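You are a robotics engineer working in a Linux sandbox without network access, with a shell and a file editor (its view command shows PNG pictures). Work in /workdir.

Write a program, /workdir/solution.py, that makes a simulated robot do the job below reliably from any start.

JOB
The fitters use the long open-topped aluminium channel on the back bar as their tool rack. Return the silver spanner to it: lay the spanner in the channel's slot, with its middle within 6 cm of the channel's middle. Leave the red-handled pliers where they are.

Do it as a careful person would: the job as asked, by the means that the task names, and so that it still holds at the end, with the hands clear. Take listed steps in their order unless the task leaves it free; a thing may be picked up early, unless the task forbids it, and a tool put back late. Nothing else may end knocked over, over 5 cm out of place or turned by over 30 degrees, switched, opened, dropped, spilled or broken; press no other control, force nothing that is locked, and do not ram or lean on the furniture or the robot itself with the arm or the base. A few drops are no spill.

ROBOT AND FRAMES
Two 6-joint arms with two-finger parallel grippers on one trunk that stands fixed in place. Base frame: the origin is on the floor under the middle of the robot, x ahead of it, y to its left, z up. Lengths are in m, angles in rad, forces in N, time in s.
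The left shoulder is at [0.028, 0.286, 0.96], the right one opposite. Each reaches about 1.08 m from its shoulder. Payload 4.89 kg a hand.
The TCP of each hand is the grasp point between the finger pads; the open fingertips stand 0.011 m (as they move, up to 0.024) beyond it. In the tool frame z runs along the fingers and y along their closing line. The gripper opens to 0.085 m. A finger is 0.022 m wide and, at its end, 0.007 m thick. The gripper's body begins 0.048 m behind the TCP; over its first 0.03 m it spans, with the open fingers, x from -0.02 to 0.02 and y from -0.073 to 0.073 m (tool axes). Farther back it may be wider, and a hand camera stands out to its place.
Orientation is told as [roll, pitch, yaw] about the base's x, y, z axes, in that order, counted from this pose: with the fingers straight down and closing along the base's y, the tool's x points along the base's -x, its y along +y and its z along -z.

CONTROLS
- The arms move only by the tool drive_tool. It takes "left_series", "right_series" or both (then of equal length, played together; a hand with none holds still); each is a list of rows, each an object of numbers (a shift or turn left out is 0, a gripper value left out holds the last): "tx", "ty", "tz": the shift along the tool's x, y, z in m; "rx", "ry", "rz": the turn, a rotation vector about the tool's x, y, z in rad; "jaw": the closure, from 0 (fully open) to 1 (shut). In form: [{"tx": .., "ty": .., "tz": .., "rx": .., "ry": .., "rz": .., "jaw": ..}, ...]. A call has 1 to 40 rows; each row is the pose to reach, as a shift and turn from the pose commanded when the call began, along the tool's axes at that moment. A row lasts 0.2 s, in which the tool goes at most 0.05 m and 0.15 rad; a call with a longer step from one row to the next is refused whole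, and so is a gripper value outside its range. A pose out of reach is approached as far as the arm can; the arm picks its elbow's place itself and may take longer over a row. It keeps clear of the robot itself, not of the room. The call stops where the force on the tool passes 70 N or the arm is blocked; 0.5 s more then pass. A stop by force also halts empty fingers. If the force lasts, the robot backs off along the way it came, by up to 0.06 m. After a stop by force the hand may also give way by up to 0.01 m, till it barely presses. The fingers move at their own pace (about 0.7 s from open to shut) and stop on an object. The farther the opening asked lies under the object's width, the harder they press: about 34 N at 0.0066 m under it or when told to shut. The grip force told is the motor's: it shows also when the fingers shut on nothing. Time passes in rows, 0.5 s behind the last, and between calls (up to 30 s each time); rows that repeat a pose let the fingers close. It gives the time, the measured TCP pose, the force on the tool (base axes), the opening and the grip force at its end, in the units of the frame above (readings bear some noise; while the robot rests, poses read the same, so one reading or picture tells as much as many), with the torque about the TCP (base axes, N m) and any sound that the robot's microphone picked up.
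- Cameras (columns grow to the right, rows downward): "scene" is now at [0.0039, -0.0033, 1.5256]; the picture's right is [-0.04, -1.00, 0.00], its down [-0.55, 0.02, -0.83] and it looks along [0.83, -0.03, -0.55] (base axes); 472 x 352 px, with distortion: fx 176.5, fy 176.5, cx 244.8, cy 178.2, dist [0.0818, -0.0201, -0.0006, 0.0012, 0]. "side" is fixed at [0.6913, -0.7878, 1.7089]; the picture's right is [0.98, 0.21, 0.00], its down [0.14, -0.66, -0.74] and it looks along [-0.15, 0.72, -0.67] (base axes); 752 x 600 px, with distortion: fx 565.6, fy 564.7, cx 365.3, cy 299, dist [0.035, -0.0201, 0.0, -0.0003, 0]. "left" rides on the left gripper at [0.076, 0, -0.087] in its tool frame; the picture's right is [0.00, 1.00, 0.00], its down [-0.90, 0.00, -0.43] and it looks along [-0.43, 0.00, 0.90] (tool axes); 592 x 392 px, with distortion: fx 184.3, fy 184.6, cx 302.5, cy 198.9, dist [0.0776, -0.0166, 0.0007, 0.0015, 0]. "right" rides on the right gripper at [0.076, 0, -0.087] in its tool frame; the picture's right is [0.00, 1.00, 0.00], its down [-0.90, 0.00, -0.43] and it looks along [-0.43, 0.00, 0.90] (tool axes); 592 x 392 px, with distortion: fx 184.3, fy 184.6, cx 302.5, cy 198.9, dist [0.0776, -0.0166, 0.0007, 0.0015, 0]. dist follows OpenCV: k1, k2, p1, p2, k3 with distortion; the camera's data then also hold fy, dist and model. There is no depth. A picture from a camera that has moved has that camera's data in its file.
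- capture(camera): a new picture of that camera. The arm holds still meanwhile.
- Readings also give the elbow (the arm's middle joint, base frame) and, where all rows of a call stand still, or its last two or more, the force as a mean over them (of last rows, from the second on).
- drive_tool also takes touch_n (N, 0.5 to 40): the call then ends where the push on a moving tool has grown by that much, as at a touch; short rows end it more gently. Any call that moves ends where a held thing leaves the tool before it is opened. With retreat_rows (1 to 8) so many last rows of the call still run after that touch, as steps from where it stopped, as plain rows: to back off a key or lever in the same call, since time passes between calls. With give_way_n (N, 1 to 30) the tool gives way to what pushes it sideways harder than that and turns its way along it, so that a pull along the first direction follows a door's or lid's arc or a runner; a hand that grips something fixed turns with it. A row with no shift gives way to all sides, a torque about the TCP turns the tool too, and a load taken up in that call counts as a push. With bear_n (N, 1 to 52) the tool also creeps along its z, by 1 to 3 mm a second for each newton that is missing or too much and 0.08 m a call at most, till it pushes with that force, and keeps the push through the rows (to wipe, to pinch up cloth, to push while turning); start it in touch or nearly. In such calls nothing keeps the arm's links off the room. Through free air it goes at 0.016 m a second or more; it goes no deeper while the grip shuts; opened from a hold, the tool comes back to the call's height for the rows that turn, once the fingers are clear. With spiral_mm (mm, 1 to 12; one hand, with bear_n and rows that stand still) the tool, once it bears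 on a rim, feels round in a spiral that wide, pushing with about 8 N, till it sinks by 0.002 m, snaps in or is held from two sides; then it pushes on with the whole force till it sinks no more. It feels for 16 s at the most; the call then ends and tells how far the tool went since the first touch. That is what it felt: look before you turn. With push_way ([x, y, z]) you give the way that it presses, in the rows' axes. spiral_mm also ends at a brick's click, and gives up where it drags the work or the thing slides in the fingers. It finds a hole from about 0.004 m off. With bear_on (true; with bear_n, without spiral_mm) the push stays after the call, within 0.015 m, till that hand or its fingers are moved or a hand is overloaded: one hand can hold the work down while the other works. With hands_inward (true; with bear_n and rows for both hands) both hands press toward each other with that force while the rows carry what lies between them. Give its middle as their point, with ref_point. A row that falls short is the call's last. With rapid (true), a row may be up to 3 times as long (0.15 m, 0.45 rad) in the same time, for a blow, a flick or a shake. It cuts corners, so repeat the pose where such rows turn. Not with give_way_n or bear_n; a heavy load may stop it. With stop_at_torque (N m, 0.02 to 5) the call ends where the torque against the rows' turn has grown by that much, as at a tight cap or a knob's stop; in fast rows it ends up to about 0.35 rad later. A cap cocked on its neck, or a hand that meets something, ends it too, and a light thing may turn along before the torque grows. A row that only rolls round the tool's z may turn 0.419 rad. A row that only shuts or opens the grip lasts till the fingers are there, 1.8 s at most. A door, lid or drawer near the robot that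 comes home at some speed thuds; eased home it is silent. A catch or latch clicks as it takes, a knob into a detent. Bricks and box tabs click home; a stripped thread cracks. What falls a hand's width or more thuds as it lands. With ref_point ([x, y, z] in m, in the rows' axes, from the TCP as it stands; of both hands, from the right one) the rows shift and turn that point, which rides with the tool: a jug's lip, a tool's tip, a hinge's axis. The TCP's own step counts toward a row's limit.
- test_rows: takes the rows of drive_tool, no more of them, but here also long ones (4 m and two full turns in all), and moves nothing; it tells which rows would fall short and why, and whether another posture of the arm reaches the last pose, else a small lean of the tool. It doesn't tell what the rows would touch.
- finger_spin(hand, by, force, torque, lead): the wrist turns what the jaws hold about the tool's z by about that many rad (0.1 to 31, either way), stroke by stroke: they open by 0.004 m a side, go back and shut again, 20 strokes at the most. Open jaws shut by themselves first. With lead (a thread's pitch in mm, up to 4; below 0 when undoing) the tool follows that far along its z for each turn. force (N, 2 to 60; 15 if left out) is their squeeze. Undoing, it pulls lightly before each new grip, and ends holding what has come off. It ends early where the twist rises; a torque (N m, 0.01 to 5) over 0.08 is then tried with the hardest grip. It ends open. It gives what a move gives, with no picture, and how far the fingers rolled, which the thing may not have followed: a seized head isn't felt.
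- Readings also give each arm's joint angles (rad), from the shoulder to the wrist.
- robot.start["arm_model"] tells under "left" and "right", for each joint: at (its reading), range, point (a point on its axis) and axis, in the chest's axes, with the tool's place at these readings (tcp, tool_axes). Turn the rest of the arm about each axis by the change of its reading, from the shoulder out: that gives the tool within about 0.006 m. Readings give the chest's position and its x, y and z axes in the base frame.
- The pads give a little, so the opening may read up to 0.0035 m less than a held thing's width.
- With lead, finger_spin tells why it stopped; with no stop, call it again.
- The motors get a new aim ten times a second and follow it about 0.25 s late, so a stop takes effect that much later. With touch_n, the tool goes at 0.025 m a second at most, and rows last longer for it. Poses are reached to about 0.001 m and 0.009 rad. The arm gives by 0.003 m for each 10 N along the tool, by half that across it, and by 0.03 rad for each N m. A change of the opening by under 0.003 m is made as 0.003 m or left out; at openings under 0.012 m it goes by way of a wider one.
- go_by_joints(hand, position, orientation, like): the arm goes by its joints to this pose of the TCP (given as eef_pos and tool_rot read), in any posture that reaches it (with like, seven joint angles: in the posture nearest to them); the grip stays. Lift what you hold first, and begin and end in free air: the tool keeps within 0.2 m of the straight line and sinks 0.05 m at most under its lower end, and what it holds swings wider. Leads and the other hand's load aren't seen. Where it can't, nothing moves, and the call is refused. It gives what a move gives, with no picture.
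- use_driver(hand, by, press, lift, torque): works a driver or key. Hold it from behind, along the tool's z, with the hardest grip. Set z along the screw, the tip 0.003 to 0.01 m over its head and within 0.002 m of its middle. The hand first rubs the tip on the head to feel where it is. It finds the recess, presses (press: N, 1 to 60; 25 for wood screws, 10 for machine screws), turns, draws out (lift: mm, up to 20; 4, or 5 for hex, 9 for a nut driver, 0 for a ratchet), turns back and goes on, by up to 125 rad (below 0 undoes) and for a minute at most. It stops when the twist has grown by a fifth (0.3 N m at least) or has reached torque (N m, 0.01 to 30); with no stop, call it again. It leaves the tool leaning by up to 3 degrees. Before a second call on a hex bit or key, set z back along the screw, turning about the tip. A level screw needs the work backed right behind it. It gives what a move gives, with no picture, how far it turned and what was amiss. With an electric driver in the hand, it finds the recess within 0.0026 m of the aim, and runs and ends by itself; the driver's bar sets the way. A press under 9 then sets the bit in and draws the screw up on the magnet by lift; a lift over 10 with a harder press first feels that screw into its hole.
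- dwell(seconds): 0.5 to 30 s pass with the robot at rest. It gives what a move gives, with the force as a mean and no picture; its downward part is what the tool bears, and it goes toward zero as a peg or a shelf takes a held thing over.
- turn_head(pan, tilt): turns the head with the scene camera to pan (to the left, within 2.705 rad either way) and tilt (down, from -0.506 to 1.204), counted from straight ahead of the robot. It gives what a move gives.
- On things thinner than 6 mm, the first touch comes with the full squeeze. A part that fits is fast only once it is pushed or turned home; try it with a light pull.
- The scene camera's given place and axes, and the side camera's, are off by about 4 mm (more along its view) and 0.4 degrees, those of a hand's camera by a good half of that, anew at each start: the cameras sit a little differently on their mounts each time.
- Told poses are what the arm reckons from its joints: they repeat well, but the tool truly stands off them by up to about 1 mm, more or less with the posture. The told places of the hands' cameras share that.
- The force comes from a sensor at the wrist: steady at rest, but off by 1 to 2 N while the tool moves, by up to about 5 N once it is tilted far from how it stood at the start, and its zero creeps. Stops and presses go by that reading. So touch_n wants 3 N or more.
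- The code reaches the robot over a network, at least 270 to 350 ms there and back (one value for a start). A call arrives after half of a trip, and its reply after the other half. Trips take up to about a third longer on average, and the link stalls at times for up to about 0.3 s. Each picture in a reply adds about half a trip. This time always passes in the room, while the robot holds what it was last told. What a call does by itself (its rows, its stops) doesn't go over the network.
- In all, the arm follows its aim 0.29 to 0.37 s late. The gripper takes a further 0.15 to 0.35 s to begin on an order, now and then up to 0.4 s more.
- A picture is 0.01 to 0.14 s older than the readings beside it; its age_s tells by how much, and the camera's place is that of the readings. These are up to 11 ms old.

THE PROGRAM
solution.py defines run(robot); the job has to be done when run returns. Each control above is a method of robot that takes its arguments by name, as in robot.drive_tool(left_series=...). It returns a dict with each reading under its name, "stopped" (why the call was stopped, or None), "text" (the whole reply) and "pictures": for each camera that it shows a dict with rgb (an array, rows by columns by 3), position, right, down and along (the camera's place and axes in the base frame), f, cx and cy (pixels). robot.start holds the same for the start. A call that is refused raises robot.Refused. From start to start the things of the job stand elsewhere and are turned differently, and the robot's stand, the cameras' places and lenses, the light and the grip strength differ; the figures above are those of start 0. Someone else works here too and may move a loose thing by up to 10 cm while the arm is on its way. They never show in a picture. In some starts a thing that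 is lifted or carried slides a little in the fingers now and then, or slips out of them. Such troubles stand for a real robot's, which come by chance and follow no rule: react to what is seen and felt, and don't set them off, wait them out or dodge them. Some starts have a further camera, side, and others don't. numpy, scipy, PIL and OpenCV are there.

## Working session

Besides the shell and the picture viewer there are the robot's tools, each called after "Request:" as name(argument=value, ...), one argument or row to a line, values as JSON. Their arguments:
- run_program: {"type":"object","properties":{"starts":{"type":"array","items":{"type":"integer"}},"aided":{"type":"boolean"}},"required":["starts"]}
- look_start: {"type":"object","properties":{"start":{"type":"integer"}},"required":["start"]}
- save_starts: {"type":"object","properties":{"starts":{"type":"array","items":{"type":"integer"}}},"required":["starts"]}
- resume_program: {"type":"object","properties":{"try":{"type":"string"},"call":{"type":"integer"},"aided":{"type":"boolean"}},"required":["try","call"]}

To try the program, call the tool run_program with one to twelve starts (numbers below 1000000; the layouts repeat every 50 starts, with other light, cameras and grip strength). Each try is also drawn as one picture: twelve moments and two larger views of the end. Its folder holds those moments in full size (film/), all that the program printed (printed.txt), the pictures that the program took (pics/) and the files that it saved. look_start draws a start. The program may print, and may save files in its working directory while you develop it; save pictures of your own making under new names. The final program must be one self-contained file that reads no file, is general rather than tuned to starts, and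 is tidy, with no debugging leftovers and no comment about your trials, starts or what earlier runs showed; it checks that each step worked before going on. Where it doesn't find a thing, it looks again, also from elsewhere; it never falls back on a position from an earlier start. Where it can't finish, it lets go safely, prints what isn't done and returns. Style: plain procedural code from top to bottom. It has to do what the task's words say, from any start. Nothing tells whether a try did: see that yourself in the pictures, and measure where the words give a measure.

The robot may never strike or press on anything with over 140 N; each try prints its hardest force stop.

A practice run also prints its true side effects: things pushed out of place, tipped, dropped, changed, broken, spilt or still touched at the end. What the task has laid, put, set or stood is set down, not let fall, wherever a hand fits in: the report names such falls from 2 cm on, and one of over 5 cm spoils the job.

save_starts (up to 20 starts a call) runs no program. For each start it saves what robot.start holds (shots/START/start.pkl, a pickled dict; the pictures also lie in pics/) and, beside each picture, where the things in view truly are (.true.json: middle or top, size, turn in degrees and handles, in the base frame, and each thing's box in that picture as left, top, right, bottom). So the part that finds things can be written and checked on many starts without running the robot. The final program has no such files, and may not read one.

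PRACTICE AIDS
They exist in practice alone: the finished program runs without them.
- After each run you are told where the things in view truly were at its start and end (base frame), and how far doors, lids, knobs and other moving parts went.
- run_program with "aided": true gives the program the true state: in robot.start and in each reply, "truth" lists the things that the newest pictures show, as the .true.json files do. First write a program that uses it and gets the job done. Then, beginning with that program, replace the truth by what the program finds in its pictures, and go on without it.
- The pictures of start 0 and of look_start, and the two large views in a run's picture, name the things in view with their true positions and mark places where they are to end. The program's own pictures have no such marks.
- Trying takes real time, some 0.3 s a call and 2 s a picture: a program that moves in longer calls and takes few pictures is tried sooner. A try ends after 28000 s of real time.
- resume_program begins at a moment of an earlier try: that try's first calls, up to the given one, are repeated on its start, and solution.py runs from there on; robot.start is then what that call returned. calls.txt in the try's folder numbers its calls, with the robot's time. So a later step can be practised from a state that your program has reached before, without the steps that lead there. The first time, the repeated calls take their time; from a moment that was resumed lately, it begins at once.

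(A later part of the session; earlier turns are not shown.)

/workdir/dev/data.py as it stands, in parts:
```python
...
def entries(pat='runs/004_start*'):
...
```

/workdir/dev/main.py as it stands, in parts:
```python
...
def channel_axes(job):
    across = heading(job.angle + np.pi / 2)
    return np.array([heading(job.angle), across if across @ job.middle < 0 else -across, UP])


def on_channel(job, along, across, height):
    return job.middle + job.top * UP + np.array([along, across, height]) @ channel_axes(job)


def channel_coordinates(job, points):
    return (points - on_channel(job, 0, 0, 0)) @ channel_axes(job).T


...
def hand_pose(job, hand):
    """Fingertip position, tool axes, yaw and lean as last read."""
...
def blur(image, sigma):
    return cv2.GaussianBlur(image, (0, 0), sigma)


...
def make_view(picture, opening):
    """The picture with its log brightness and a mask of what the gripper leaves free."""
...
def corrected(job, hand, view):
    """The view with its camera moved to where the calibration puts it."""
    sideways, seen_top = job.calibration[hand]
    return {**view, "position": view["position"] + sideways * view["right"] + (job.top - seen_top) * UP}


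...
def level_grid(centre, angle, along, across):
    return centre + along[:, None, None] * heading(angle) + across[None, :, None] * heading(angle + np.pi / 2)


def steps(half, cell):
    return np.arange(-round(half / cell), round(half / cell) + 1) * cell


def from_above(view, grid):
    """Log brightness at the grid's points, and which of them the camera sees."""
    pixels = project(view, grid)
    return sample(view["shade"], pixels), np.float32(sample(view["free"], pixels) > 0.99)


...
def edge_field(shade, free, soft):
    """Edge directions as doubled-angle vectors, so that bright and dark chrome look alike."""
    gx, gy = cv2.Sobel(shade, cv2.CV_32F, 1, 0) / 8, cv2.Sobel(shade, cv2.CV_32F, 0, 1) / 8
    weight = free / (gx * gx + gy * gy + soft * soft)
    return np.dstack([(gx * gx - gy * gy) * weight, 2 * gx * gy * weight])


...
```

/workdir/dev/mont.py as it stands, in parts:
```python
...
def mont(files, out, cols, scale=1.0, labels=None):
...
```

```bash
cd /workdir; cat dev/tail.py; cat dev/mk.sh; cat dev/mks.sh; cat dev/stress.py; cat dev/sab.py; cat dev/data.py; cat dev/t6.py; cat dev/sum.py; ls runs
```

```text
# ---- development logging
import pickle as _pk, time as _tm
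_LOG=[]; _F=[]; _T={}
def _fmt(x):
    if isinstance(x,np.ndarray): return np.array2string(x,precision=4,suppress_small=True,max_line_width=200) if x.size<10 else 'arr'
    if isinstance(x,(float,np.floating)): return '%.4f'%x
    if isinstance(x,(tuple,list)): return '('+', '.join(_fmt(i) for i in x[:3])+(' ..' if len(x)>3 else '')+')'
    if isinstance(x,(dict,SimpleNamespace)): return '.'
    return str(x)
def _w(s): _F.append(s)
def _trace(name,extra=None):
    f=globals()[name]
    def g(*a,**k):
        r=f(*a,**k)
        _w('%s(%s) -> %s %s'%(name,', '.join(_fmt(i) for i in a if _fmt(i)!='.'),_fmt(r),extra(a,r) if extra else ''))
        return r
    globals()[name]=g
def _st(a,r):
    j,h=a[0],a[1]; R=j.readings
    return '| t %s tip %s open %s F %s %s'%(R['time_s'],_fmt(hand_pose(j,h).tip),R[h+'_opening'],R[h+'_wrist_force'],(R['stopped'] or '')[:75])
for _n in ('move','set_opening'): _trace(_n,_st)
for _n in ('counter_height','camera_offset','find_channel','find_spanner','inspect','plan_grip','pick_up','slot_misses','lay_in_slot','bare_spot','lies_in_slot','let_go','drag_from_wall','push_to_middle','touch_down'):
    if _n in globals(): _trace(_n)
_trace('refit_channel',lambda a,r:_fmt(a[0].middle)+' %.2f top %.4f'%(np.degrees(a[0].angle),a[0].top))
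_trace('see_held',lambda a,r:'grip '+_fmt(a[0].grip.middle)+_fmt(a[0].grip.axes[:,0]))
def take_view(job,hand):
    r=job.robot.capture(camera=hand)
    for t in r.get('truth') or []: _T[t['name']]=t
    st={k:v for k,v in job.readings.items() if k not in('pictures','text','truth')}
    _LOG.append(dict(tag='survey' if job.hand is None else 'close',hand=hand,pic=r['pictures'][hand],truth=dict(_T),state=st,top=job.top,cal=job.calibration))
    s=_T.get('spanner')
    _w('PIC %d %s'%(len(_LOG)-1,hand)+(' TRUE %s %s tilt %s'%(s['centre'],s['yaw'],s['tilt']) if s else ''))
    return make_view(r['pictures'][hand],job.readings[hand+'_opening'])
_run=run
def run(robot):
    t=_tm.process_time()
    try: _run(robot)
    finally:
        _pk.dump(_LOG,open('log.pkl','wb')); open('trace.txt','w').write('\n'.join(_F)+'\n')
        print('pics',len(_LOG),'picks',sum(l.startswith('pick_up') for l in _F),'slips',sum('held thing left' in l for l in _F),'cpu %.0f'%(_tm.process_time()-t))
#!/bin/bash
cd /workdir
if [ -z "$1" ]; then cat dev/main.py dev/tail.py > solution.py; else (cat dev/main.py dev/tail.py dev/keys.py; sed "s/__CASES__/$1/" dev/sab.py) > solution.py; fi
python3 -c "import solution"
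#!/bin/bash
cd /workdir
(cat dev/main.py dev/tail.py; sed "s/__N__/$1/; s/__LO__/$2/; s/__HI__/$3/; s/__SEED__/$4/" dev/stress.py) > solution.py
python3 -c "import solution"

# ---- development: drops the spanner by the wall several times first
DROPS=__N__
_lay=lay_in_slot; _n=[0]
def lay_in_slot(job,hand):
    if _n[0]>=DROPS: return _lay(job,hand)
    import zlib
    rng=np.random.default_rng(zlib.crc32(str((job.robot.start['left_eef_pos'],_n[0],__SEED__)).encode()))
    if not carry(job,hand,on_channel(job,0,LANE,0),0.025): return
    view=look(job,hand); sp=see_held(job,hand,view)
    if sp is None: return
    refit_channel(job,view,sp)
    _n[0]+=1
    across=rng.uniform(__LO__,__HI__)
    if not carry(job,hand,on_channel(job,0,across+0.03,0),0.02): return
    now=hand_pose(job,hand); d=-channel_axes(job)[1]@now.axes
    rows=[dict(tx=float(d[0]*s),ty=float(d[1]*s),tz=float(d[2]*s),jaw=closure(0.03)) for s in (0.01,0.02,0.03,0.035,0.035,0.035)]
    drive(job,hand,rows)
    job.last_seen=held_pose(job,hand)
    _w('SABOTAGED %.3f'%across)

# ---- development: puts the spanner in an awkward place first
CASES=__CASES__
_lay=lay_in_slot; _done=[]
def lay_in_slot(job,hand):
    if _done: return _lay(job,hand)
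    _done.append(1)
    key=tuple(np.round(job.robot.start['left_eef_pos'],3))
    import zlib
    idx=KEYS.get(str([float(k) for k in key]),zlib.crc32(str(key).encode()))
    along,across,dyaw,height=CASES[idx%len(CASES)]
    print('CASE',along,across,dyaw,height)
    if not carry(job,hand,on_channel(job,0,LANE,0),0.025): return
    view=look(job,hand); sp=see_held(job,hand,view); refit_channel(job,view,sp)
    job.angle+=0
    goal=on_channel(job,along,across,0); a=job.angle
    job.angle+=dyaw
    ok=carry(job,hand,goal,0.02)
    job.angle=a
    if not ok: return
    if height is not None: lower(job,hand,height)
    set_opening(job,hand,0.019 if height is not None else 0.03)
    _w('SABOTAGED')
    rise(job,hand,CARRY_HEIGHT)
import pickle, glob, numpy as np
from scipy.spatial.transform import Rotation as Rot
D=np.diag([-1.,1,-1])
def entries(pat='runs/004_start*'):
    out=[]
    for d in sorted(glob.glob('/workdir/'+pat)):
        try: L=pickle.load(open(d+'/log.pkl','rb'))
        except Exception: continue
        for k,e in enumerate(L):
            h=e['hand']; s=e['state']
            e['p']=np.array(s[h+'_eef_pos']); e['R']=Rot.from_euler('xyz',s[h+'_tool_rot']).as_matrix()@D; e['o']=s[h+'_opening']
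            e['run']=d.split('/')[-1]; e['name']=f"{e['run'].replace('_start','s')}.{k}.{e['tag']}.{h[0]}"
            out.append(e)
    return out
import sys; sys.path.insert(0,'/workdir/dev')
from main import *
from data import entries
np.set_printoptions(precision=4,suppress=True,linewidth=200)
for e in entries(sys.argv[1]):
    h=e['hand']
    if e['cal'] is None: continue
    job=SimpleNamespace(readings=e['state'],calibration=e['cal'],top=e['top'])
    now=hand_pose(job,h)
    if not(0.019<e['o']<0.035): continue
    view=corrected(job,h,make_view(e['pic'],e['o']))
    t=e['truth']['spanner']
    pose=np.r_[t['centre'],np.radians(t['yaw']),0,np.pi*(t['tilt']>90)]
    if np.linalg.norm(pose[:2]-now.tip[:2])>0.055: continue
    p,s=fit_spanner(view,pose,[0.006,0.006,0.004,0.05,0.03,0])
    parts=part_scores(view,blur(edge_field(view['shade'],view['free'],0.05),0.6),p[None])[:,0]
    print(e['name'],'z %.3f'%now.tip[2],'off %.3f'%((p[:3]-now.tip)@now.axes[:,0]),'jawcam',np.cos(p[3]-now.yaw)<0,'%.2f'%s,parts.round(2))
import sys,glob,re
for d in sorted(glob.glob('/workdir/runs/%s_start*'%sys.argv[1]),key=lambda d:int(d.split('start')[1])):
    L=open(d+'/trace.txt').read().splitlines()
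    ev=[]
    for l in L:
        if 'held thing left' in l: ev.append('SLIP')
        elif l.startswith('pick_up'): ev.append('pick' if l.split('->')[1].strip()=='True' else 'nopick')
        elif l.startswith('inspect') and l.rstrip().endswith('None'): ev.append('lost')
        elif l.startswith('refit') and '-> False' in l: ev.append('norefit')
        elif l.startswith('see_held') and '-> None' in l: ev.append('notheld')
        elif l.startswith('slot_misses'): ev.append('m')
        elif l.startswith(('let_go','drag','push','touch_down')): ev.append(l.split('(')[0])
        elif l.startswith('find_channel'): ev.append('S' if 'None' not in l.split('->')[1] else 'NOCHANNEL')
        elif l.startswith('counter_height') and 'None' in l: ev.append('NOTOP')
        elif l.startswith('set_opening') and '0.0178' in l.split('->')[0]: ev.append('release')
        elif l.startswith('move') and '-> False' in l and 'changed by as m' not in l: ev.append('STOP:'+l[-60:])
    print(d.split('/')[-1],' '.join(ev))
002_start0
003_start0
003_start3
004_start1
004_start10
004_start13
004_start15
004_start2
004_start4
004_start5
004_start6
004_start7
004_start8
005_start52
005_start7
006_start0
006_start1
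006_start10
006_start11
006_start13
006_start15
006_start3
006_start4
006_start5
006_start6
006_start8
006_start9
007_start11
007_start12
007_start16
007_start2
007_start5
007_start6
007_start7
007_start9
008_start10
008_start11
008_start14
008_start15
008_start17
008_start18
008_start2
008_start3
008_start6
008_start9
009_start50
009_start51
009_start53
009_start54
009_start55
009_start56
009_start57
009_start58
009_start59
009_start60
009_start61
009_start62
010_start0
010_start1
010_start11
010_start13
010_start15
010_start19
010_start3
010_start4
010_start5
010_start6
010_start8
010_start9
011_start1
011_start11
011_start12
011_start13
011_start15
011_start16
011_start19
011_start57
011_start6
011_start62
011_start7
011_start9
```

```bash
cd /workdir; python3 dev/sum.py 011 | cut -c1-600 | head -120
```

```text
011_start1 S SLIP nopick pick pick touch_down drag_from_wall S pick pick touch_down drag_from_wall pick S touch_down drag_from_wall pick SLIP pick lost S lost lost lost lost lost lost lost lost lost lost lost lost let_go
011_start6 S pick pick pick pick S pick pick pick touch_down drag_from_wall S pick m m m release S
011_start7 S nopick pick touch_down drag_from_wall pick S pick pick touch_down drag_from_wall pick S pick pick pick m m m release S
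011_start9 S nopick pick touch_down drag_from_wall pick S touch_down drag_from_wall pick pick pick S pick pick pick m m release S
011_start11 S pick touch_down drag_from_wall pick pick S touch_down drag_from_wall pick touch_down drag_from_wall pick S touch_down drag_from_wall pick pick pick m m release S S
011_start12 S pick touch_down drag_from_wall pick lost S lost lost lost lost lost lost lost lost lost lost lost lost let_go
011_start13 S pick touch_down drag_from_wall pick touch_down drag_from_wall S pick touch_down drag_from_wall pick touch_down drag_from_wall S pick pick touch_down drag_from_wall pick S touch_down drag_from_wall pick m m m release S
011_start15 S nopick pick pick pick S pick pick pick touch_down drag_from_wall S pick touch_down drag_from_wall pick m m m m release touch_down S
011_start16 S pick pick touch_down drag_from_wall pick S lost S lost lost lost lost lost lost lost lost lost lost lost let_go
011_start19 S pick pick touch_down drag_from_wall pick S pick pick pick pick S pick m m m release S
011_start57 S pick pick pick touch_down drag_from_wall S pick pick pick pick S pick m m m release S
011_start62 S pick pick pick touch_down drag_from_wall S pick touch_down drag_from_wall pick touch_down drag_from_wall S pick touch_down drag_from_wall pick touch_down drag_from_wall S pick m m release S
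```

```bash
cd /workdir; cat > dev/t7.py <<'EOF'
import sys; sys.path.insert(0,'/workdir/dev')
from main import *
from data import entries
np.set_printoptions(precision=4,suppress=True,linewidth=200)
for pat in ('runs/010_start4','runs/008_start14','runs/011_start1','runs/011_start12','runs/011_start16'):
    for e in entries(pat):
        t=e['truth'].get('spanner')
        if t and 20<t['tilt']<160:
            job=SimpleNamespace(readings=e['state'],calibration=e['cal'],top=e['top'])
            now=hand_pose(job,e['hand'])
            print(e['name'],t['centre'],t['yaw'],t['tilt'],'tip',now.tip,'open',e['o'])
EOF
python3 dev/t7.py; cat dev/mont.py; tail -n 5 runs/011_start1/calls.txt
```

```text
010s4.8.close.l [0.642, -0.064, 1.042] -79.0 90 tip [ 0.6735 -0.0586  1.1167] open 0.0853
010s4.9.survey.l [0.642, -0.064, 1.042] -79.0 90 tip [0.5196 0.2995 1.2511] open 0.0853
010s4.10.survey.r [0.642, -0.064, 1.042] -79.0 90 tip [ 0.5192 -0.2995  1.2495] open 0.0853
010s4.11.survey.l [0.642, -0.064, 1.042] -79.0 90 tip [0.5199 0.16   1.2499] open 0.0853
010s4.12.survey.r [0.642, -0.064, 1.042] -79.0 90 tip [ 0.5199 -0.1603  1.2492] open 0.0853
010s4.13.close.r [0.642, -0.064, 1.042] -79.0 90 tip [ 0.7635 -0.3306  1.1186] open 0.0853
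010s4.14.close.r [0.642, -0.064, 1.042] -79.0 90 tip [ 0.884  -0.4094  1.1172] open 0.0853
010s4.15.close.r [0.642, -0.064, 1.042] -79.0 90 tip [ 0.7467 -0.3923  1.1171] open 0.0853
010s4.16.close.r [0.642, -0.064, 1.042] -79.0 90 tip [ 0.6723 -0.0568  1.1186] open 0.0853
010s4.17.close.r [0.642, -0.064, 1.042] -79.0 90 tip [ 0.6551 -0.0616  1.1171] open 0.0853
010s4.18.close.r [0.642, -0.064, 1.042] -79.0 90 tip [0.6302 0.1171 1.1161] open 0.0853
010s4.19.close.l [0.642, -0.064, 1.042] -79.0 90 tip [0.605  0.2956 1.1162] open 0.0853
010s4.20.close.r [0.642, -0.064, 1.042] -79.0 90 tip [ 0.6815 -0.2413  1.1159] open 0.0853
010s4.21.close.r [0.642, -0.064, 1.042] -79.0 90 tip [ 0.706  -0.4184  1.1172] open 0.0853
010s4.22.close.r [0.642, -0.064, 1.042] -79.0 90 tip [ 0.7437 -0.3806  1.1171] open 0.0853
010s4.23.close.r [0.642, -0.064, 1.042] -79.0 90 tip [ 0.479  -0.0864  1.1182] open 0.0853
010s4.24.close.r [0.642, -0.064, 1.042] -79.0 90 tip [0.4512 0.0907 1.1179] open 0.0853
010s4.25.close.r [0.642, -0.064, 1.042] -79.0 90 tip [0.4265 0.2697 1.1172] open 0.0853
010s4.26.close.r [0.642, -0.064, 1.042] -79.0 90 tip [ 0.5024 -0.2662  1.1146] open 0.0853
010s4.27.close.r [0.642, -0.064, 1.042] -79.0 90 tip [ 0.5279 -0.4431  1.1168] open 0.0853
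008s14.14.close.l [0.729, -0.062, 1.045] -85.0 90 tip [ 0.7329 -0.0603  1.1172] open 0.0847
008s14.15.survey.l [0.729, -0.062, 1.045] -85.0 90 tip [0.5202 0.3002 1.2502] open 0.0847
008s14.16.survey.r [0.729, -0.062, 1.045] -85.0 90 tip [ 0.5196 -0.2994  1.2501] open 0.0851
008s14.17.survey.l [0.729, -0.062, 1.045] -85.0 90 tip [0.5186 0.1593 1.2499] open 0.0847
008s14.18.survey.r [0.729, -0.062, 1.045] -85.0 90 tip [ 0.5202 -0.16    1.2502] open 0.0851
008s14.19.close.r [0.729, -0.062, 1.045] -85.0 90 tip [ 0.7798 -0.1167  1.1176] open 0.0851
008s14.20.close.r [0.729, -0.062, 1.045] -85.0 90 tip [ 0.7249 -0.2005  1.1173] open 0.0851
008s14.21.close.r [0.729, -0.062, 1.045] -85.0 90 tip [ 0.5787 -0.2579  1.1173] open 0.0851
008s14.22.close.r [0.729, -0.062, 1.045] -85.0 90 tip [ 0.8086 -0.3388  1.1166] open 0.0851
008s14.23.close.r [0.729, -0.062, 1.045] -85.0 90 tip [ 0.7029 -0.063   1.1174] open 0.0851
008s14.24.close.r [0.729, -0.062, 1.045] -85.0 90 tip [ 0.7331 -0.0572  1.1173] open 0.0851
008s14.25.close.r [0.729, -0.062, 1.045] -85.0 90 tip [ 0.7322 -0.0441  1.117 ] open 0.0851
008s14.26.close.r [0.729, -0.062, 1.045] -85.0 90 tip [0.6771 0.1151 1.1176] open 0.0851
008s14.27.close.r [0.729, -0.062, 1.045] -85.0 90 tip [ 0.7302 -0.0362  1.1172] open 0.0851
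008s14.28.close.l [0.729, -0.062, 1.045] -85.0 90 tip [0.6517 0.2936 1.118 ] open 0.0851
008s14.29.close.r [0.729, -0.062, 1.045] -85.0 90 tip [ 0.7286 -0.2404  1.1169] open 0.0851
008s14.30.close.r [0.729, -0.062, 1.045] -85.0 90 tip [ 0.7575 -0.4169  1.1155] open 0.0851
008s14.31.close.r [0.729, -0.062, 1.045] -85.0 90 tip [ 0.7977 -0.3878  1.1176] open 0.0851
008s14.32.close.r [0.729, -0.062, 1.045] -85.0 90 tip [ 0.5254 -0.0894  1.116 ] open 0.0851
008s14.33.close.r [0.729, -0.062, 1.045] -85.0 90 tip [0.4995 0.089  1.1171] open 0.0851
008s14.34.close.r [0.729, -0.062, 1.045] -85.0 90 tip [0.4727 0.2672 1.1166] open 0.0851
008s14.35.close.r [0.729, -0.062, 1.045] -85.0 90 tip [ 0.5504 -0.2676  1.1168] open 0.0851
008s14.36.close.r [0.729, -0.062, 1.045] -85.0 90 tip [ 0.5787 -0.4447  1.1176] open 0.0851
011s1.52.close.r [0.646, -0.164, 1.042] -82.0 58 tip [ 0.6664 -0.1574  1.1169] open 0.0853
011s1.53.survey.r [0.646, -0.164, 1.042] -82.0 58 tip [ 0.5205 -0.2994  1.2504] open 0.0853
011s1.54.survey.l [0.646, -0.164, 1.042] -82.0 58 tip [0.5197 0.301  1.2495] open 0.0853
011s1.55.survey.r [0.646, -0.164, 1.042] -82.0 58 tip [ 0.52   -0.1606  1.2498] open 0.0853
011s1.56.survey.l [0.646, -0.164, 1.042] -82.0 58 tip [0.5196 0.1597 1.2504] open 0.0853
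011s1.57.close.r [0.646, -0.164, 1.042] -82.0 58 tip [ 0.6413 -0.1655  1.1173] open 0.0853
011s1.58.close.r [0.646, -0.164, 1.042] -82.0 58 tip [ 0.6456 -0.0089  1.1172] open 0.0853
011s1.59.close.r [0.646, -0.164, 1.042] -82.0 58 tip [ 0.6539 -0.1602  1.117 ] open 0.0853
011s1.60.close.r [0.646, -0.164, 1.042] -82.0 58 tip [0.6281 0.0186 1.1167] open 0.0853
011s1.61.close.r [0.646, -0.164, 1.042] -82.0 58 tip [ 0.6477 -0.1423  1.1168] open 0.0853
011s1.62.close.r [0.646, -0.164, 1.042] -82.0 58 tip [0.6007 0.1962 1.1163] open 0.0853
011s1.63.close.r [0.646, -0.164, 1.042] -82.0 58 tip [ 0.6818 -0.3382  1.1197] open 0.0853
011s1.64.close.r [0.646, -0.164, 1.042] -82.0 58 tip [ 0.708  -0.5157  1.118 ] open 0.0853
011s1.65.close.r [0.646, -0.164, 1.042] -82.0 58 tip [ 0.4753 -0.1874  1.1173] open 0.0853
011s1.66.close.r [0.646, -0.164, 1.042] -82.0 58 tip [ 0.625  -0.1641  1.1179] open 0.0853
011s1.67.close.r [0.646, -0.164, 1.042] -82.0 58 tip [ 0.4505 -0.0091  1.1165] open 0.0853
011s1.68.close.r [0.646, -0.164, 1.042] -82.0 58 tip [ 0.3385 -0.0268  1.1166] open 0.0853
011s1.69.close.r [0.646, -0.164, 1.042] -82.0 58 tip [0.4234 0.1693 1.1176] open 0.0853
011s1.70.close.r [0.646, -0.164, 1.042] -82.0 58 tip [0.3063 0.1358 1.1169] open 0.0853
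011s1.71.close.r [0.646, -0.164, 1.042] -82.0 58 tip [ 0.5023 -0.3649  1.1174] open 0.0853
011s1.72.close.r [0.646, -0.164, 1.042] -82.0 58 tip [ 0.3711 -0.2976  1.1164] open 0.0853
011s1.73.close.r [0.646, -0.164, 1.042] -82.0 58 tip [ 0.3907 -0.1912  1.1169] open 0.0853
011s1.74.close.r [0.646, -0.164, 1.042] -82.0 58 tip [ 0.2952 -0.267   1.1177] open 0.0853
011s1.75.close.r [0.646, -0.164, 1.042] -82.0 58 tip [ 0.2448 -0.2499  1.117 ] open 0.0853
011s1.76.close.r [0.646, -0.164, 1.042] -82.0 58 tip [ 0.5304 -0.5416  1.117 ] open 0.0853
011s12.15.close.r [0.695, -0.163, 1.042] 99.0 126 tip [ 0.7121 -0.1591  1.1173] open 0.0853
011s12.16.close.r [0.695, -0.163, 1.042] 99.0 126 tip [ 0.6976 -0.1611  1.117 ] open 0.0853
011s12.17.close.r [0.695, -0.163, 1.042] 99.0 126 tip [ 0.6953 -0.168   1.1174] open 0.0853
011s12.18.close.r [0.695, -0.163, 1.042] 99.0 126 tip [ 0.692  -0.1626  1.1168] open 0.0853
011s12.19.close.r [0.695, -0.163, 1.042] 99.0 126 tip [ 0.693  -0.1684  1.117 ] open 0.0853
011s12.20.survey.r [0.695, -0.163, 1.042] 99.0 126 tip [ 0.5194 -0.3005  1.2487] open 0.0853
011s12.21.survey.l [0.695, -0.163, 1.042] 99.0 126 tip [0.5201 0.2997 1.2502] open 0.0853
011s12.22.survey.r [0.695, -0.163, 1.042] 99.0 126 tip [ 0.5204 -0.1598  1.2504] open 0.0853
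011s12.23.survey.l [0.695, -0.163, 1.042] 99.0 126 tip [0.5192 0.16   1.2505] open 0.0853
011s12.24.close.r [0.695, -0.163, 1.042] 99.0 126 tip [ 0.6909 -0.164   1.1169] open 0.0853
011s12.25.close.l [0.695, -0.163, 1.042] 99.0 126 tip [0.7158 0.1425 1.1158] open 0.0853
011s12.26.close.r [0.695, -0.163, 1.042] 99.0 126 tip [ 0.7001 -0.1606  1.1176] open 0.0853
011s12.27.close.r [0.695, -0.163, 1.042] 99.0 126 tip [0.6719 0.0161 1.1162] open 0.0853
011s12.28.close.r [0.695, -0.163, 1.042] 99.0 126 tip [0.6439 0.1937 1.1164] open 0.0853
011s12.29.close.r [0.695, -0.163, 1.042] 99.0 126 tip [ 0.7281 -0.34    1.1163] open 0.0853
011s12.30.close.r [0.695, -0.163, 1.042] 99.0 126 tip [ 0.7528 -0.5172  1.118 ] open 0.0853
011s12.31.close.r [0.695, -0.163, 1.042] 99.0 126 tip [ 0.7949 -0.4802  1.116 ] open 0.0853
011s12.32.close.r [0.695, -0.163, 1.042] 99.0 126 tip [ 0.5205 -0.1894  1.1161] open 0.0853
011s12.33.close.r [0.695, -0.163, 1.042] 99.0 126 tip [ 0.6718 -0.1634  1.1171] open 0.0853
011s12.34.close.r [0.695, -0.163, 1.042] 99.0 126 tip [ 0.4937 -0.011   1.1172] open 0.0853
011s12.35.close.r [0.695, -0.163, 1.042] 99.0 126 tip [0.4687 0.1679 1.1174] open 0.0853
011s12.36.close.r [0.695, -0.163, 1.042] 99.0 126 tip [ 0.5478 -0.3674  1.1162] open 0.0853
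011s12.37.close.r [0.695, -0.163, 1.042] 99.0 126 tip [ 0.5745 -0.5438  1.1171] open 0.0853
011s16.19.survey.r [0.628, -0.159, 1.042] -81.0 90 tip [ 0.5203 -0.3004  1.2499] open 0.0851
011s16.20.survey.l [0.628, -0.159, 1.042] -81.0 90 tip [0.5198 0.3002 1.25  ] open 0.0851
011s16.21.survey.r [0.628, -0.159, 1.042] -81.0 90 tip [ 0.5198 -0.1595  1.2497] open 0.0851
011s16.22.survey.l [0.628, -0.159, 1.042] -81.0 90 tip [0.5198 0.1595 1.2507] open 0.0851
011s16.23.close.r [0.628, -0.159, 1.042] -81.0 90 tip [ 0.6596 -0.1568  1.117 ] open 0.0851
011s16.24.survey.r [0.628, -0.159, 1.042] -81.0 90 tip [ 0.5194 -0.2988  1.2501] open 0.0851
011s16.25.survey.l [0.628, -0.159, 1.042] -81.0 90 tip [0.5208 0.3006 1.2511] open 0.0851
011s16.26.survey.r [0.628, -0.159, 1.042] -81.0 90 tip [ 0.5205 -0.1607  1.2498] open 0.0851
011s16.27.survey.l [0.628, -0.159, 1.042] -81.0 90 tip [0.5205 0.1594 1.2495] open 0.0851
011s16.28.close.r [0.628, -0.159, 1.042] -81.0 90 tip [ 0.6287 -0.1496  1.1179] open 0.0851
011s16.29.close.r [0.628, -0.159, 1.042] -81.0 90 tip [ 0.6705 -0.0008  1.1167] open 0.0851
011s16.30.close.r [0.628, -0.159, 1.042] -81.0 90 tip [ 0.6514 -0.1574  1.1174] open 0.0851
011s16.31.close.r [0.628, -0.159, 1.042] -81.0 90 tip [0.6253 0.0208 1.1163] open 0.0851
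011s16.32.close.r [0.628, -0.159, 1.042] -81.0 90 tip [0.6017 0.199  1.1186] open 0.0851
011s16.33.close.r [0.628, -0.159, 1.042] -81.0 90 tip [ 0.6748 -0.336   1.1156] open 0.0851
011s16.34.close.r [0.628, -0.159, 1.042] -81.0 90 tip [ 0.7386 -0.4594  1.1171] open 0.0851
011s16.35.close.r [0.628, -0.159, 1.042] -81.0 90 tip [ 0.701  -0.5131  1.1168] open 0.0851
011s16.36.close.r [0.628, -0.159, 1.042] -81.0 90 tip [ 0.7481 -0.4849  1.1171] open 0.0851
011s16.37.close.r [0.628, -0.159, 1.042] -81.0 90 tip [ 0.4732 -0.1828  1.1181] open 0.0851
011s16.38.close.r [0.628, -0.159, 1.042] -81.0 90 tip [ 0.6233 -0.1563  1.1171] open 0.0851
011s16.39.close.r [0.628, -0.159, 1.042] -81.0 90 tip [ 0.4481 -0.0047  1.1167] open 0.0851
011s16.40.close.r [0.628, -0.159, 1.042] -81.0 90 tip [ 0.3333 -0.0205  1.1178] open 0.0851
011s16.41.close.r [0.628, -0.159, 1.042] -81.0 90 tip [0.4224 0.1744 1.1169] open 0.0851
011s16.42.close.r [0.628, -0.159, 1.042] -81.0 90 tip [0.3043 0.1515 1.1168] open 0.0851
011s16.43.close.r [0.628, -0.159, 1.042] -81.0 90 tip [ 0.4981 -0.3609  1.117 ] open 0.0851
011s16.44.close.r [0.628, -0.159, 1.042] -81.0 90 tip [ 0.3649 -0.2969  1.1174] open 0.0851
011s16.45.close.r [0.628, -0.159, 1.042] -81.0 90 tip [ 0.5238 -0.5377  1.1162] open 0.0851
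import sys, cv2, numpy as np
def mont(files, out, cols, scale=1.0, labels=None):
    ims=[cv2.imread(f) if isinstance(f,str) else f for f in files]
    ims=[cv2.resize(i,None,fx=scale,fy=scale,interpolation=cv2.INTER_AREA if scale<1 else cv2.INTER_CUBIC) for i in ims]
    h=max(i.shape[0] for i in ims); w=max(i.shape[1] for i in ims)
    rows=(len(ims)+cols-1)//cols
    M=np.zeros((rows*h,cols*w,3),np.uint8)
    for k,i in enumerate(ims):
        if i.ndim==2: i=cv2.cvtColor(i,cv2.COLOR_GRAY2BGR)
        M[k//cols*h:k//cols*h+i.shape[0],k%cols*w:k%cols*w+i.shape[1]]=i
        if labels: cv2.putText(M,str(labels[k]),(k%cols*w+4,k//cols*h+16),0,0.55,(0,255,0),1)
    cv2.imwrite(out,M)
215 485.5 s drive_tool
216 485.9 s capture
217 491.2 s drive_tool
218 491.5 s capture
219 497.2 s drive_tool
```

```bash
cd /workdir; cat > dev/t8.py <<'EOF'
import sys; sys.path.insert(0,'/workdir/dev')
from main import *
from data import entries
from mont import mont
names=sys.argv[2:]
E={}
for n in names:
    r,s=n.split('.')[0].split('s')
    for e in entries(f'runs/{r}_start{s}'):
        E['.'.join(e['name'].split('.')[:2])]=e
ims=[E[n]['pic']['rgb'][40:300,150:450,::-1].copy() for n in names]
mont(ims,sys.argv[1],3,2.0,names)
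EOF
python3 dev/t8.py view/edge.png 010s4.8 010s4.17 008s14.14 011s1.52 011s1.57 011s1.66 011s12.15 011s12.18 011s16.23
```

```text
(no output)
```

View /workdir/view/edge.png

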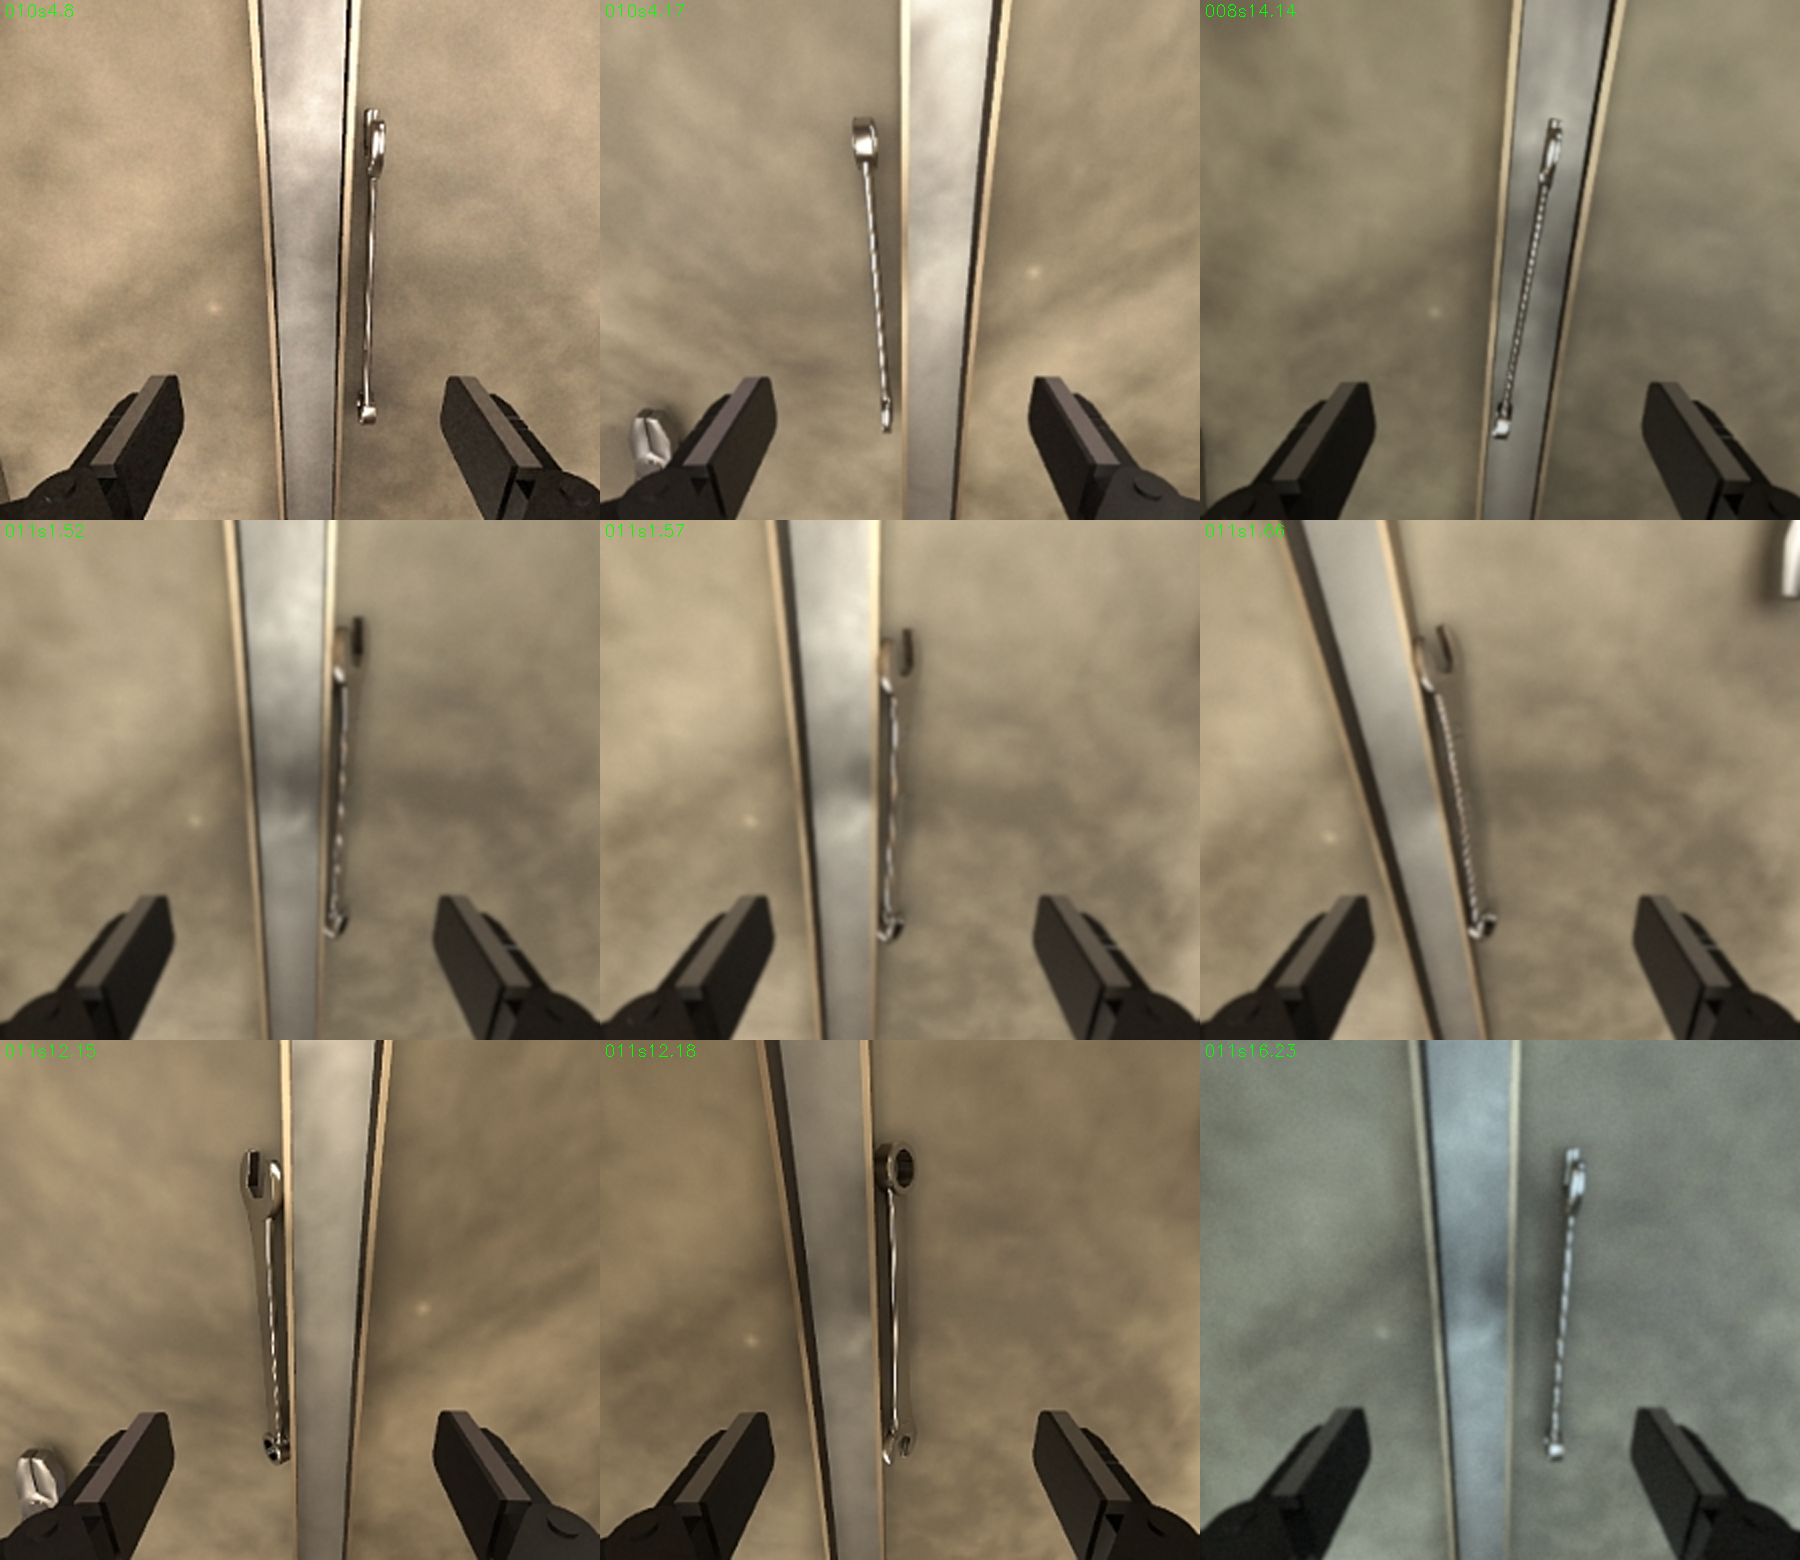

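```bash
cd /workdir; cat > dev/t9.py <<'EOF'
import sys; sys.path.insert(0,'/workdir/dev')
from main import *
from data import entries
import pickle, os
from multiprocessing import Pool
np.set_printoptions(precision=3,suppress=True,linewidth=200)
cv2.setNumThreads(1)
def find_standing(job, view, guess, soft=0.025, wide=5):
    cell, piece = 0.001, 33
    place = np.clip(channel_coordinates(job, guess[:3])[0], -0.3, 0.3)
    fits = []
    for yaw in job.angle + steps(0.2, 0.0125):
        grid = level_grid(on_channel(job, place, 0, 0.018), yaw, steps(0.24, cell), steps(0.08, cell))
        shade, seen = from_above(view, grid)
        seen = cv2.erode(seen, np.ones((3, 3), np.uint8))
        edges = edge_field(shade, seen, soft)[..., 0]
        inside, beyond = (cv2.blur(image, (wide, piece)) for image in (edges, edges + 1 - seen))
        score = (np.min([np.roll(inside, shift * piece, 0) for shift in range(-2, 3)], 0)
                 - np.max([np.roll(beyond, shift, 0) for shift in (-112, 112)], 0))[130:-130]
        best = np.unravel_index(score.argmax(), score.shape)
        fits.append((np.r_[grid[130:-130][best], yaw, 0, np.pi / 2], score[best]))
    return max(fits, key=lambda fit: fit[1])
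def work(d):
    out=[]
    for e in entries(d):
        if e['cal'] is None or e['tag']!='close' or e['o']<0.08: continue
        h=e['hand']; T=e['truth']
        ch=[v for k,v in T.items() if 'chan' in k or 'rack' in k]
        if not ch or 'spanner' not in T: continue
        c=ch[0]; t=T['spanner']
        job=SimpleNamespace(readings=e['state'],calibration=e['cal'],top=e['top'],middle=np.array(c['centre'])*[1,1,0],angle=np.radians(c['yaw']))
        now=hand_pose(job,h)
        view=corrected(job,h,make_view(e['pic'],e['o']))
        p,s=find_standing(job,view,now.tip)
        err=(p[:3]-t['centre'])@channel_axes(job).T
        out.append((e['name'],t['tilt'],s,err,channel_coordinates(job,np.array(t['centre'])),channel_coordinates(job,now.tip),channel_coordinates(job,p[:3])))
    return out
if __name__=='__main__':
    import glob
    print([ (k,v) for k,v in entries('runs/010_start4')[5]['truth'].items()])
    ds=[d[9:] for p in sys.argv[1:] for d in sorted(glob.glob('/workdir/runs/'+p))]
    with Pool(os.cpu_count()) as P: R=sum(P.map(work,ds),[])
    pickle.dump(R,open('view/standing.pkl','wb'))
    print('standing:')
    for r in R:
        if 20<r[1]<160 and np.abs(r[4]-r[5])[:2].max()<0.12: print(r[0],r[1],'%.2f'%r[2],'err',r[3][:2],'true',r[4][:2],'tip',r[5][:2])
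    print('false:')
    F=sorted([r for r in R if abs(r[3][0])>0.06 or abs(r[3][1])>0.025],key=lambda r:-r[2])
    print(len(F),len(R))
    for r in F[:15]: print(r[0],r[1],'%.2f'%r[2],'err',r[3][:2],'true',r[4][:2],'tip',r[5][:2],'found',r[6][:2])
EOF
nproc; time python3 dev/t9.py '008_*' '010_*' '011_*'
```

```text
2
[('spanner', {'name': 'spanner', 'centre': [0.52, 0.311, 1.034], 'size': [0.174, 0.03, 0.009], 'yaw': -86.0, 'tilt': 1, 'foot_top_z': [1.028, 1.039], 'handles': [[0.519, 0.31, 1.034]]}), ('aluminium channel', {'name': 'aluminium channel', 'centre': [0.675, -0.06, 1.042], 'size': [0.04, 0.77, 0.024], 'yaw': 8.0, 'tilt': 0, 'foot_top_z': [1.03, 1.054]}), ('pliers', {'name': 'pliers', 'centre': [0.518, -0.249, 1.038], 'size': [0.173, 0.04, 0.016], 'yaw': 90.0, 'tilt': 1, 'foot_top_z': [1.028, 1.047], 'handles': [[0.51, -0.289, 1.037]]}), ('face mask', {'name': 'face mask', 'centre': [0.692, 0.463, 1.031], 'corners': [[0.774, 0.52, 1.031], [0.602, 0.495, 1.032], [0.611, 0.402, 1.031], [0.783, 0.426, 1.031]], 'top_z': 1.032, 'own_corners': [[0.611, 0.402, 1.031], [0.783, 0.426, 1.031], [0.774, 0.52, 1.031], [0.602, 0.495, 1.032]], 'lies_open': 1.0}), ('drawing sheet', {'name': 'drawing sheet', 'centre': [0.85, -0.4, 1.03], 'corners': [[0.77, -0.247, 1.031], [0.732, -0.525, 1.03], [0.93, -0.553, 1.03], [0.968, -0.275, 1.031]], 'top_z': 1.031, 'own_corners': [[0.93, -0.553, 1.03], [0.968, -0.275, 1.031], [0.77, -0.247, 1.031], [0.732, -0.525, 1.03]], 'lies_open': 1.0}), ('site plug', {'name': 'site plug', 'centre': [0.745, -0.726, 1.061], 'size': [0.15, 0.07, 0.062], 'yaw': 10.0, 'tilt': 0, 'foot_top_z': [1.03, 1.092]})]
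standing:
008s14.14.close.l 90 0.11 err [0.077 0.094] true [ 0.004 -0.003] tip [ 0.008 -0.001]
008s14.19.close.r 90 0.11 err [ 0.137 -0.073] true [ 0.004 -0.003] tip [ 0.046 -0.064]
008s14.23.close.r 90 0.22 err [-0.137 -0.018] true [ 0.004 -0.003] tip [-0.022  0.   ]
008s14.24.close.r 90 0.10 err [ 0.12 -0.07] true [ 0.004 -0.003] tip [0.008 0.002]
008s14.25.close.r 90 0.10 err [ 0.126 -0.062] true [ 0.004 -0.003] tip [0.009 0.015]
008s14.27.close.r 90 0.10 err [ 0.122 -0.062] true [ 0.004 -0.003] tip [0.008 0.023]
010s4.8.close.l 90 0.12 err [-0.081  0.075] true [-0.033  0.001] tip [-0.001  0.002]
010s4.16.close.r 90 0.08 err [-0.092  0.054] true [-0.033  0.001] tip [-0.002  0.004]
010s4.17.close.r 90 0.18 err [-0.099 -0.029] true [-0.033  0.001] tip [-0.02   0.001]
011s1.52.close.r 58 0.17 err [-0.087  0.072] true [-0.029  0.   ] tip [-0.008  0.004]
011s1.57.close.r 58 0.22 err [-0.093  0.084] true [-0.029  0.   ] tip [-0.034 -0.001]
011s1.59.close.r 58 0.22 err [-0.111 -0.04 ] true [-0.029  0.   ] tip [-0.021  0.003]
011s1.61.close.r 58 0.22 err [-0.103 -0.035] true [-0.029  0.   ] tip [-0.025  0.021]
011s1.66.close.r 58 0.24 err [-0.119 -0.054] true [-0.029  0.   ] tip [-0.05   0.003]
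011s12.15.close.r 126 0.17 err [-0.053 -0.091] true [-0.03   0.001] tip [-0.013  0.003]
011s12.16.close.r 126 0.20 err [-0.083  0.087] true [-0.03   0.001] tip [-0.027  0.003]
011s12.17.close.r 126 0.30 err [-0.118 -0.026] true [-0.03   0.001] tip [-0.031 -0.004]
011s12.18.close.r 126 0.21 err [-0.083  0.088] true [-0.03   0.001] tip [-0.033  0.002]
011s12.19.close.r 126 0.34 err [-0.116 -0.027] true [-0.03   0.001] tip [-0.033 -0.004]
011s12.24.close.r 126 0.30 err [-0.118 -0.027] true [-0.03   0.001] tip [-0.034  0.001]
011s12.26.close.r 126 0.30 err [-0.112 -0.032] true [-0.03   0.001] tip [-0.025  0.003]
011s12.33.close.r 126 0.31 err [-0.125  0.004] true [-0.03   0.001] tip [-0.053  0.004]
011s16.23.close.r 90 0.19 err [-0.089 -0.054] true [-0.046  0.008] tip [-0.015  0.005]
011s16.28.close.r 90 0.25 err [-0.095  0.02 ] true [-0.046  0.008] tip [-0.044  0.017]
011s16.30.close.r 90 0.22 err [-0.093 -0.03 ] true [-0.046  0.008] tip [-0.023  0.006]
011s16.38.close.r 90 0.25 err [-0.096  0.072] true [-0.046  0.008] tip [-0.051  0.011]
false:
375 391
011s1.72.close.r 58 0.57 err [-0.267 -0.082] true [-0.029  0.   ] tip [-0.32  -0.094] found [-0.296 -0.081]
011s16.44.close.r 90 0.52 err [-0.254 -0.088] true [-0.046  0.008] tip [-0.326 -0.092] found [-0.3  -0.08]
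011s9.53.close.r 1 0.50 err [-0.111 -0.041] true [-0.056 -0.   ] tip [-0.056 -0.   ] found [-0.166 -0.041]
011s19.16.close.r 1 0.50 err [-0.104 -0.045] true [-0.078  0.002] tip [-0.079 -0.   ] found [-0.181 -0.043]
011s6.43.close.r 1 0.47 err [-0.109  0.032] true [-0.045  0.006] tip [-0.045  0.002] found [-0.153  0.038]
011s6.38.close.r 1 0.47 err [-0.109  0.013] true [-0.052  0.005] tip [-0.051  0.001] found [-0.161  0.018]
011s19.25.close.r 1 0.46 err [-0.107 -0.026] true [-0.055  0.002] tip [-0.055 -0.   ] found [-0.162 -0.024]
011s9.14.close.r 1 0.46 err [-0.102 -0.039] true [-0.078 -0.   ] tip [-0.078  0.001] found [-0.18  -0.039]
011s19.40.close.r 1 0.46 err [-0.111 -0.008] true [-0.049  0.003] tip [-0.049  0.001] found [-0.16  -0.006]
011s7.27.close.r 1 0.45 err [-0.103  0.032] true [-0.049  0.002] tip [-0.049 -0.001] found [-0.153  0.034]
011s19.30.close.r 1 0.45 err [-0.11  -0.047] true [-0.05   0.003] tip [-0.05   0.002] found [-0.161 -0.044]
011s6.9.close.r 1 0.45 err [-0.102  0.036] true [-0.053  0.002] tip [-0.053 -0.002] found [-0.155  0.039]
011s9.24.close.r 1 0.45 err [-0.103 -0.037] true [-0.083 -0.001] tip [-0.083 -0.001] found [-0.186 -0.039]
011s6.14.close.r 1 0.45 err [-0.111  0.014] true [-0.052  0.005] tip [-0.052  0.001] found [-0.163  0.02 ]
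011s57.40.close.r 1 0.45 err [-0.099  0.04 ] true [-0.051  0.004] tip [-0.051  0.004] found [-0.15   0.044]
real	1m32.963s
user	2m23.307s
sys	0m24.824s
```

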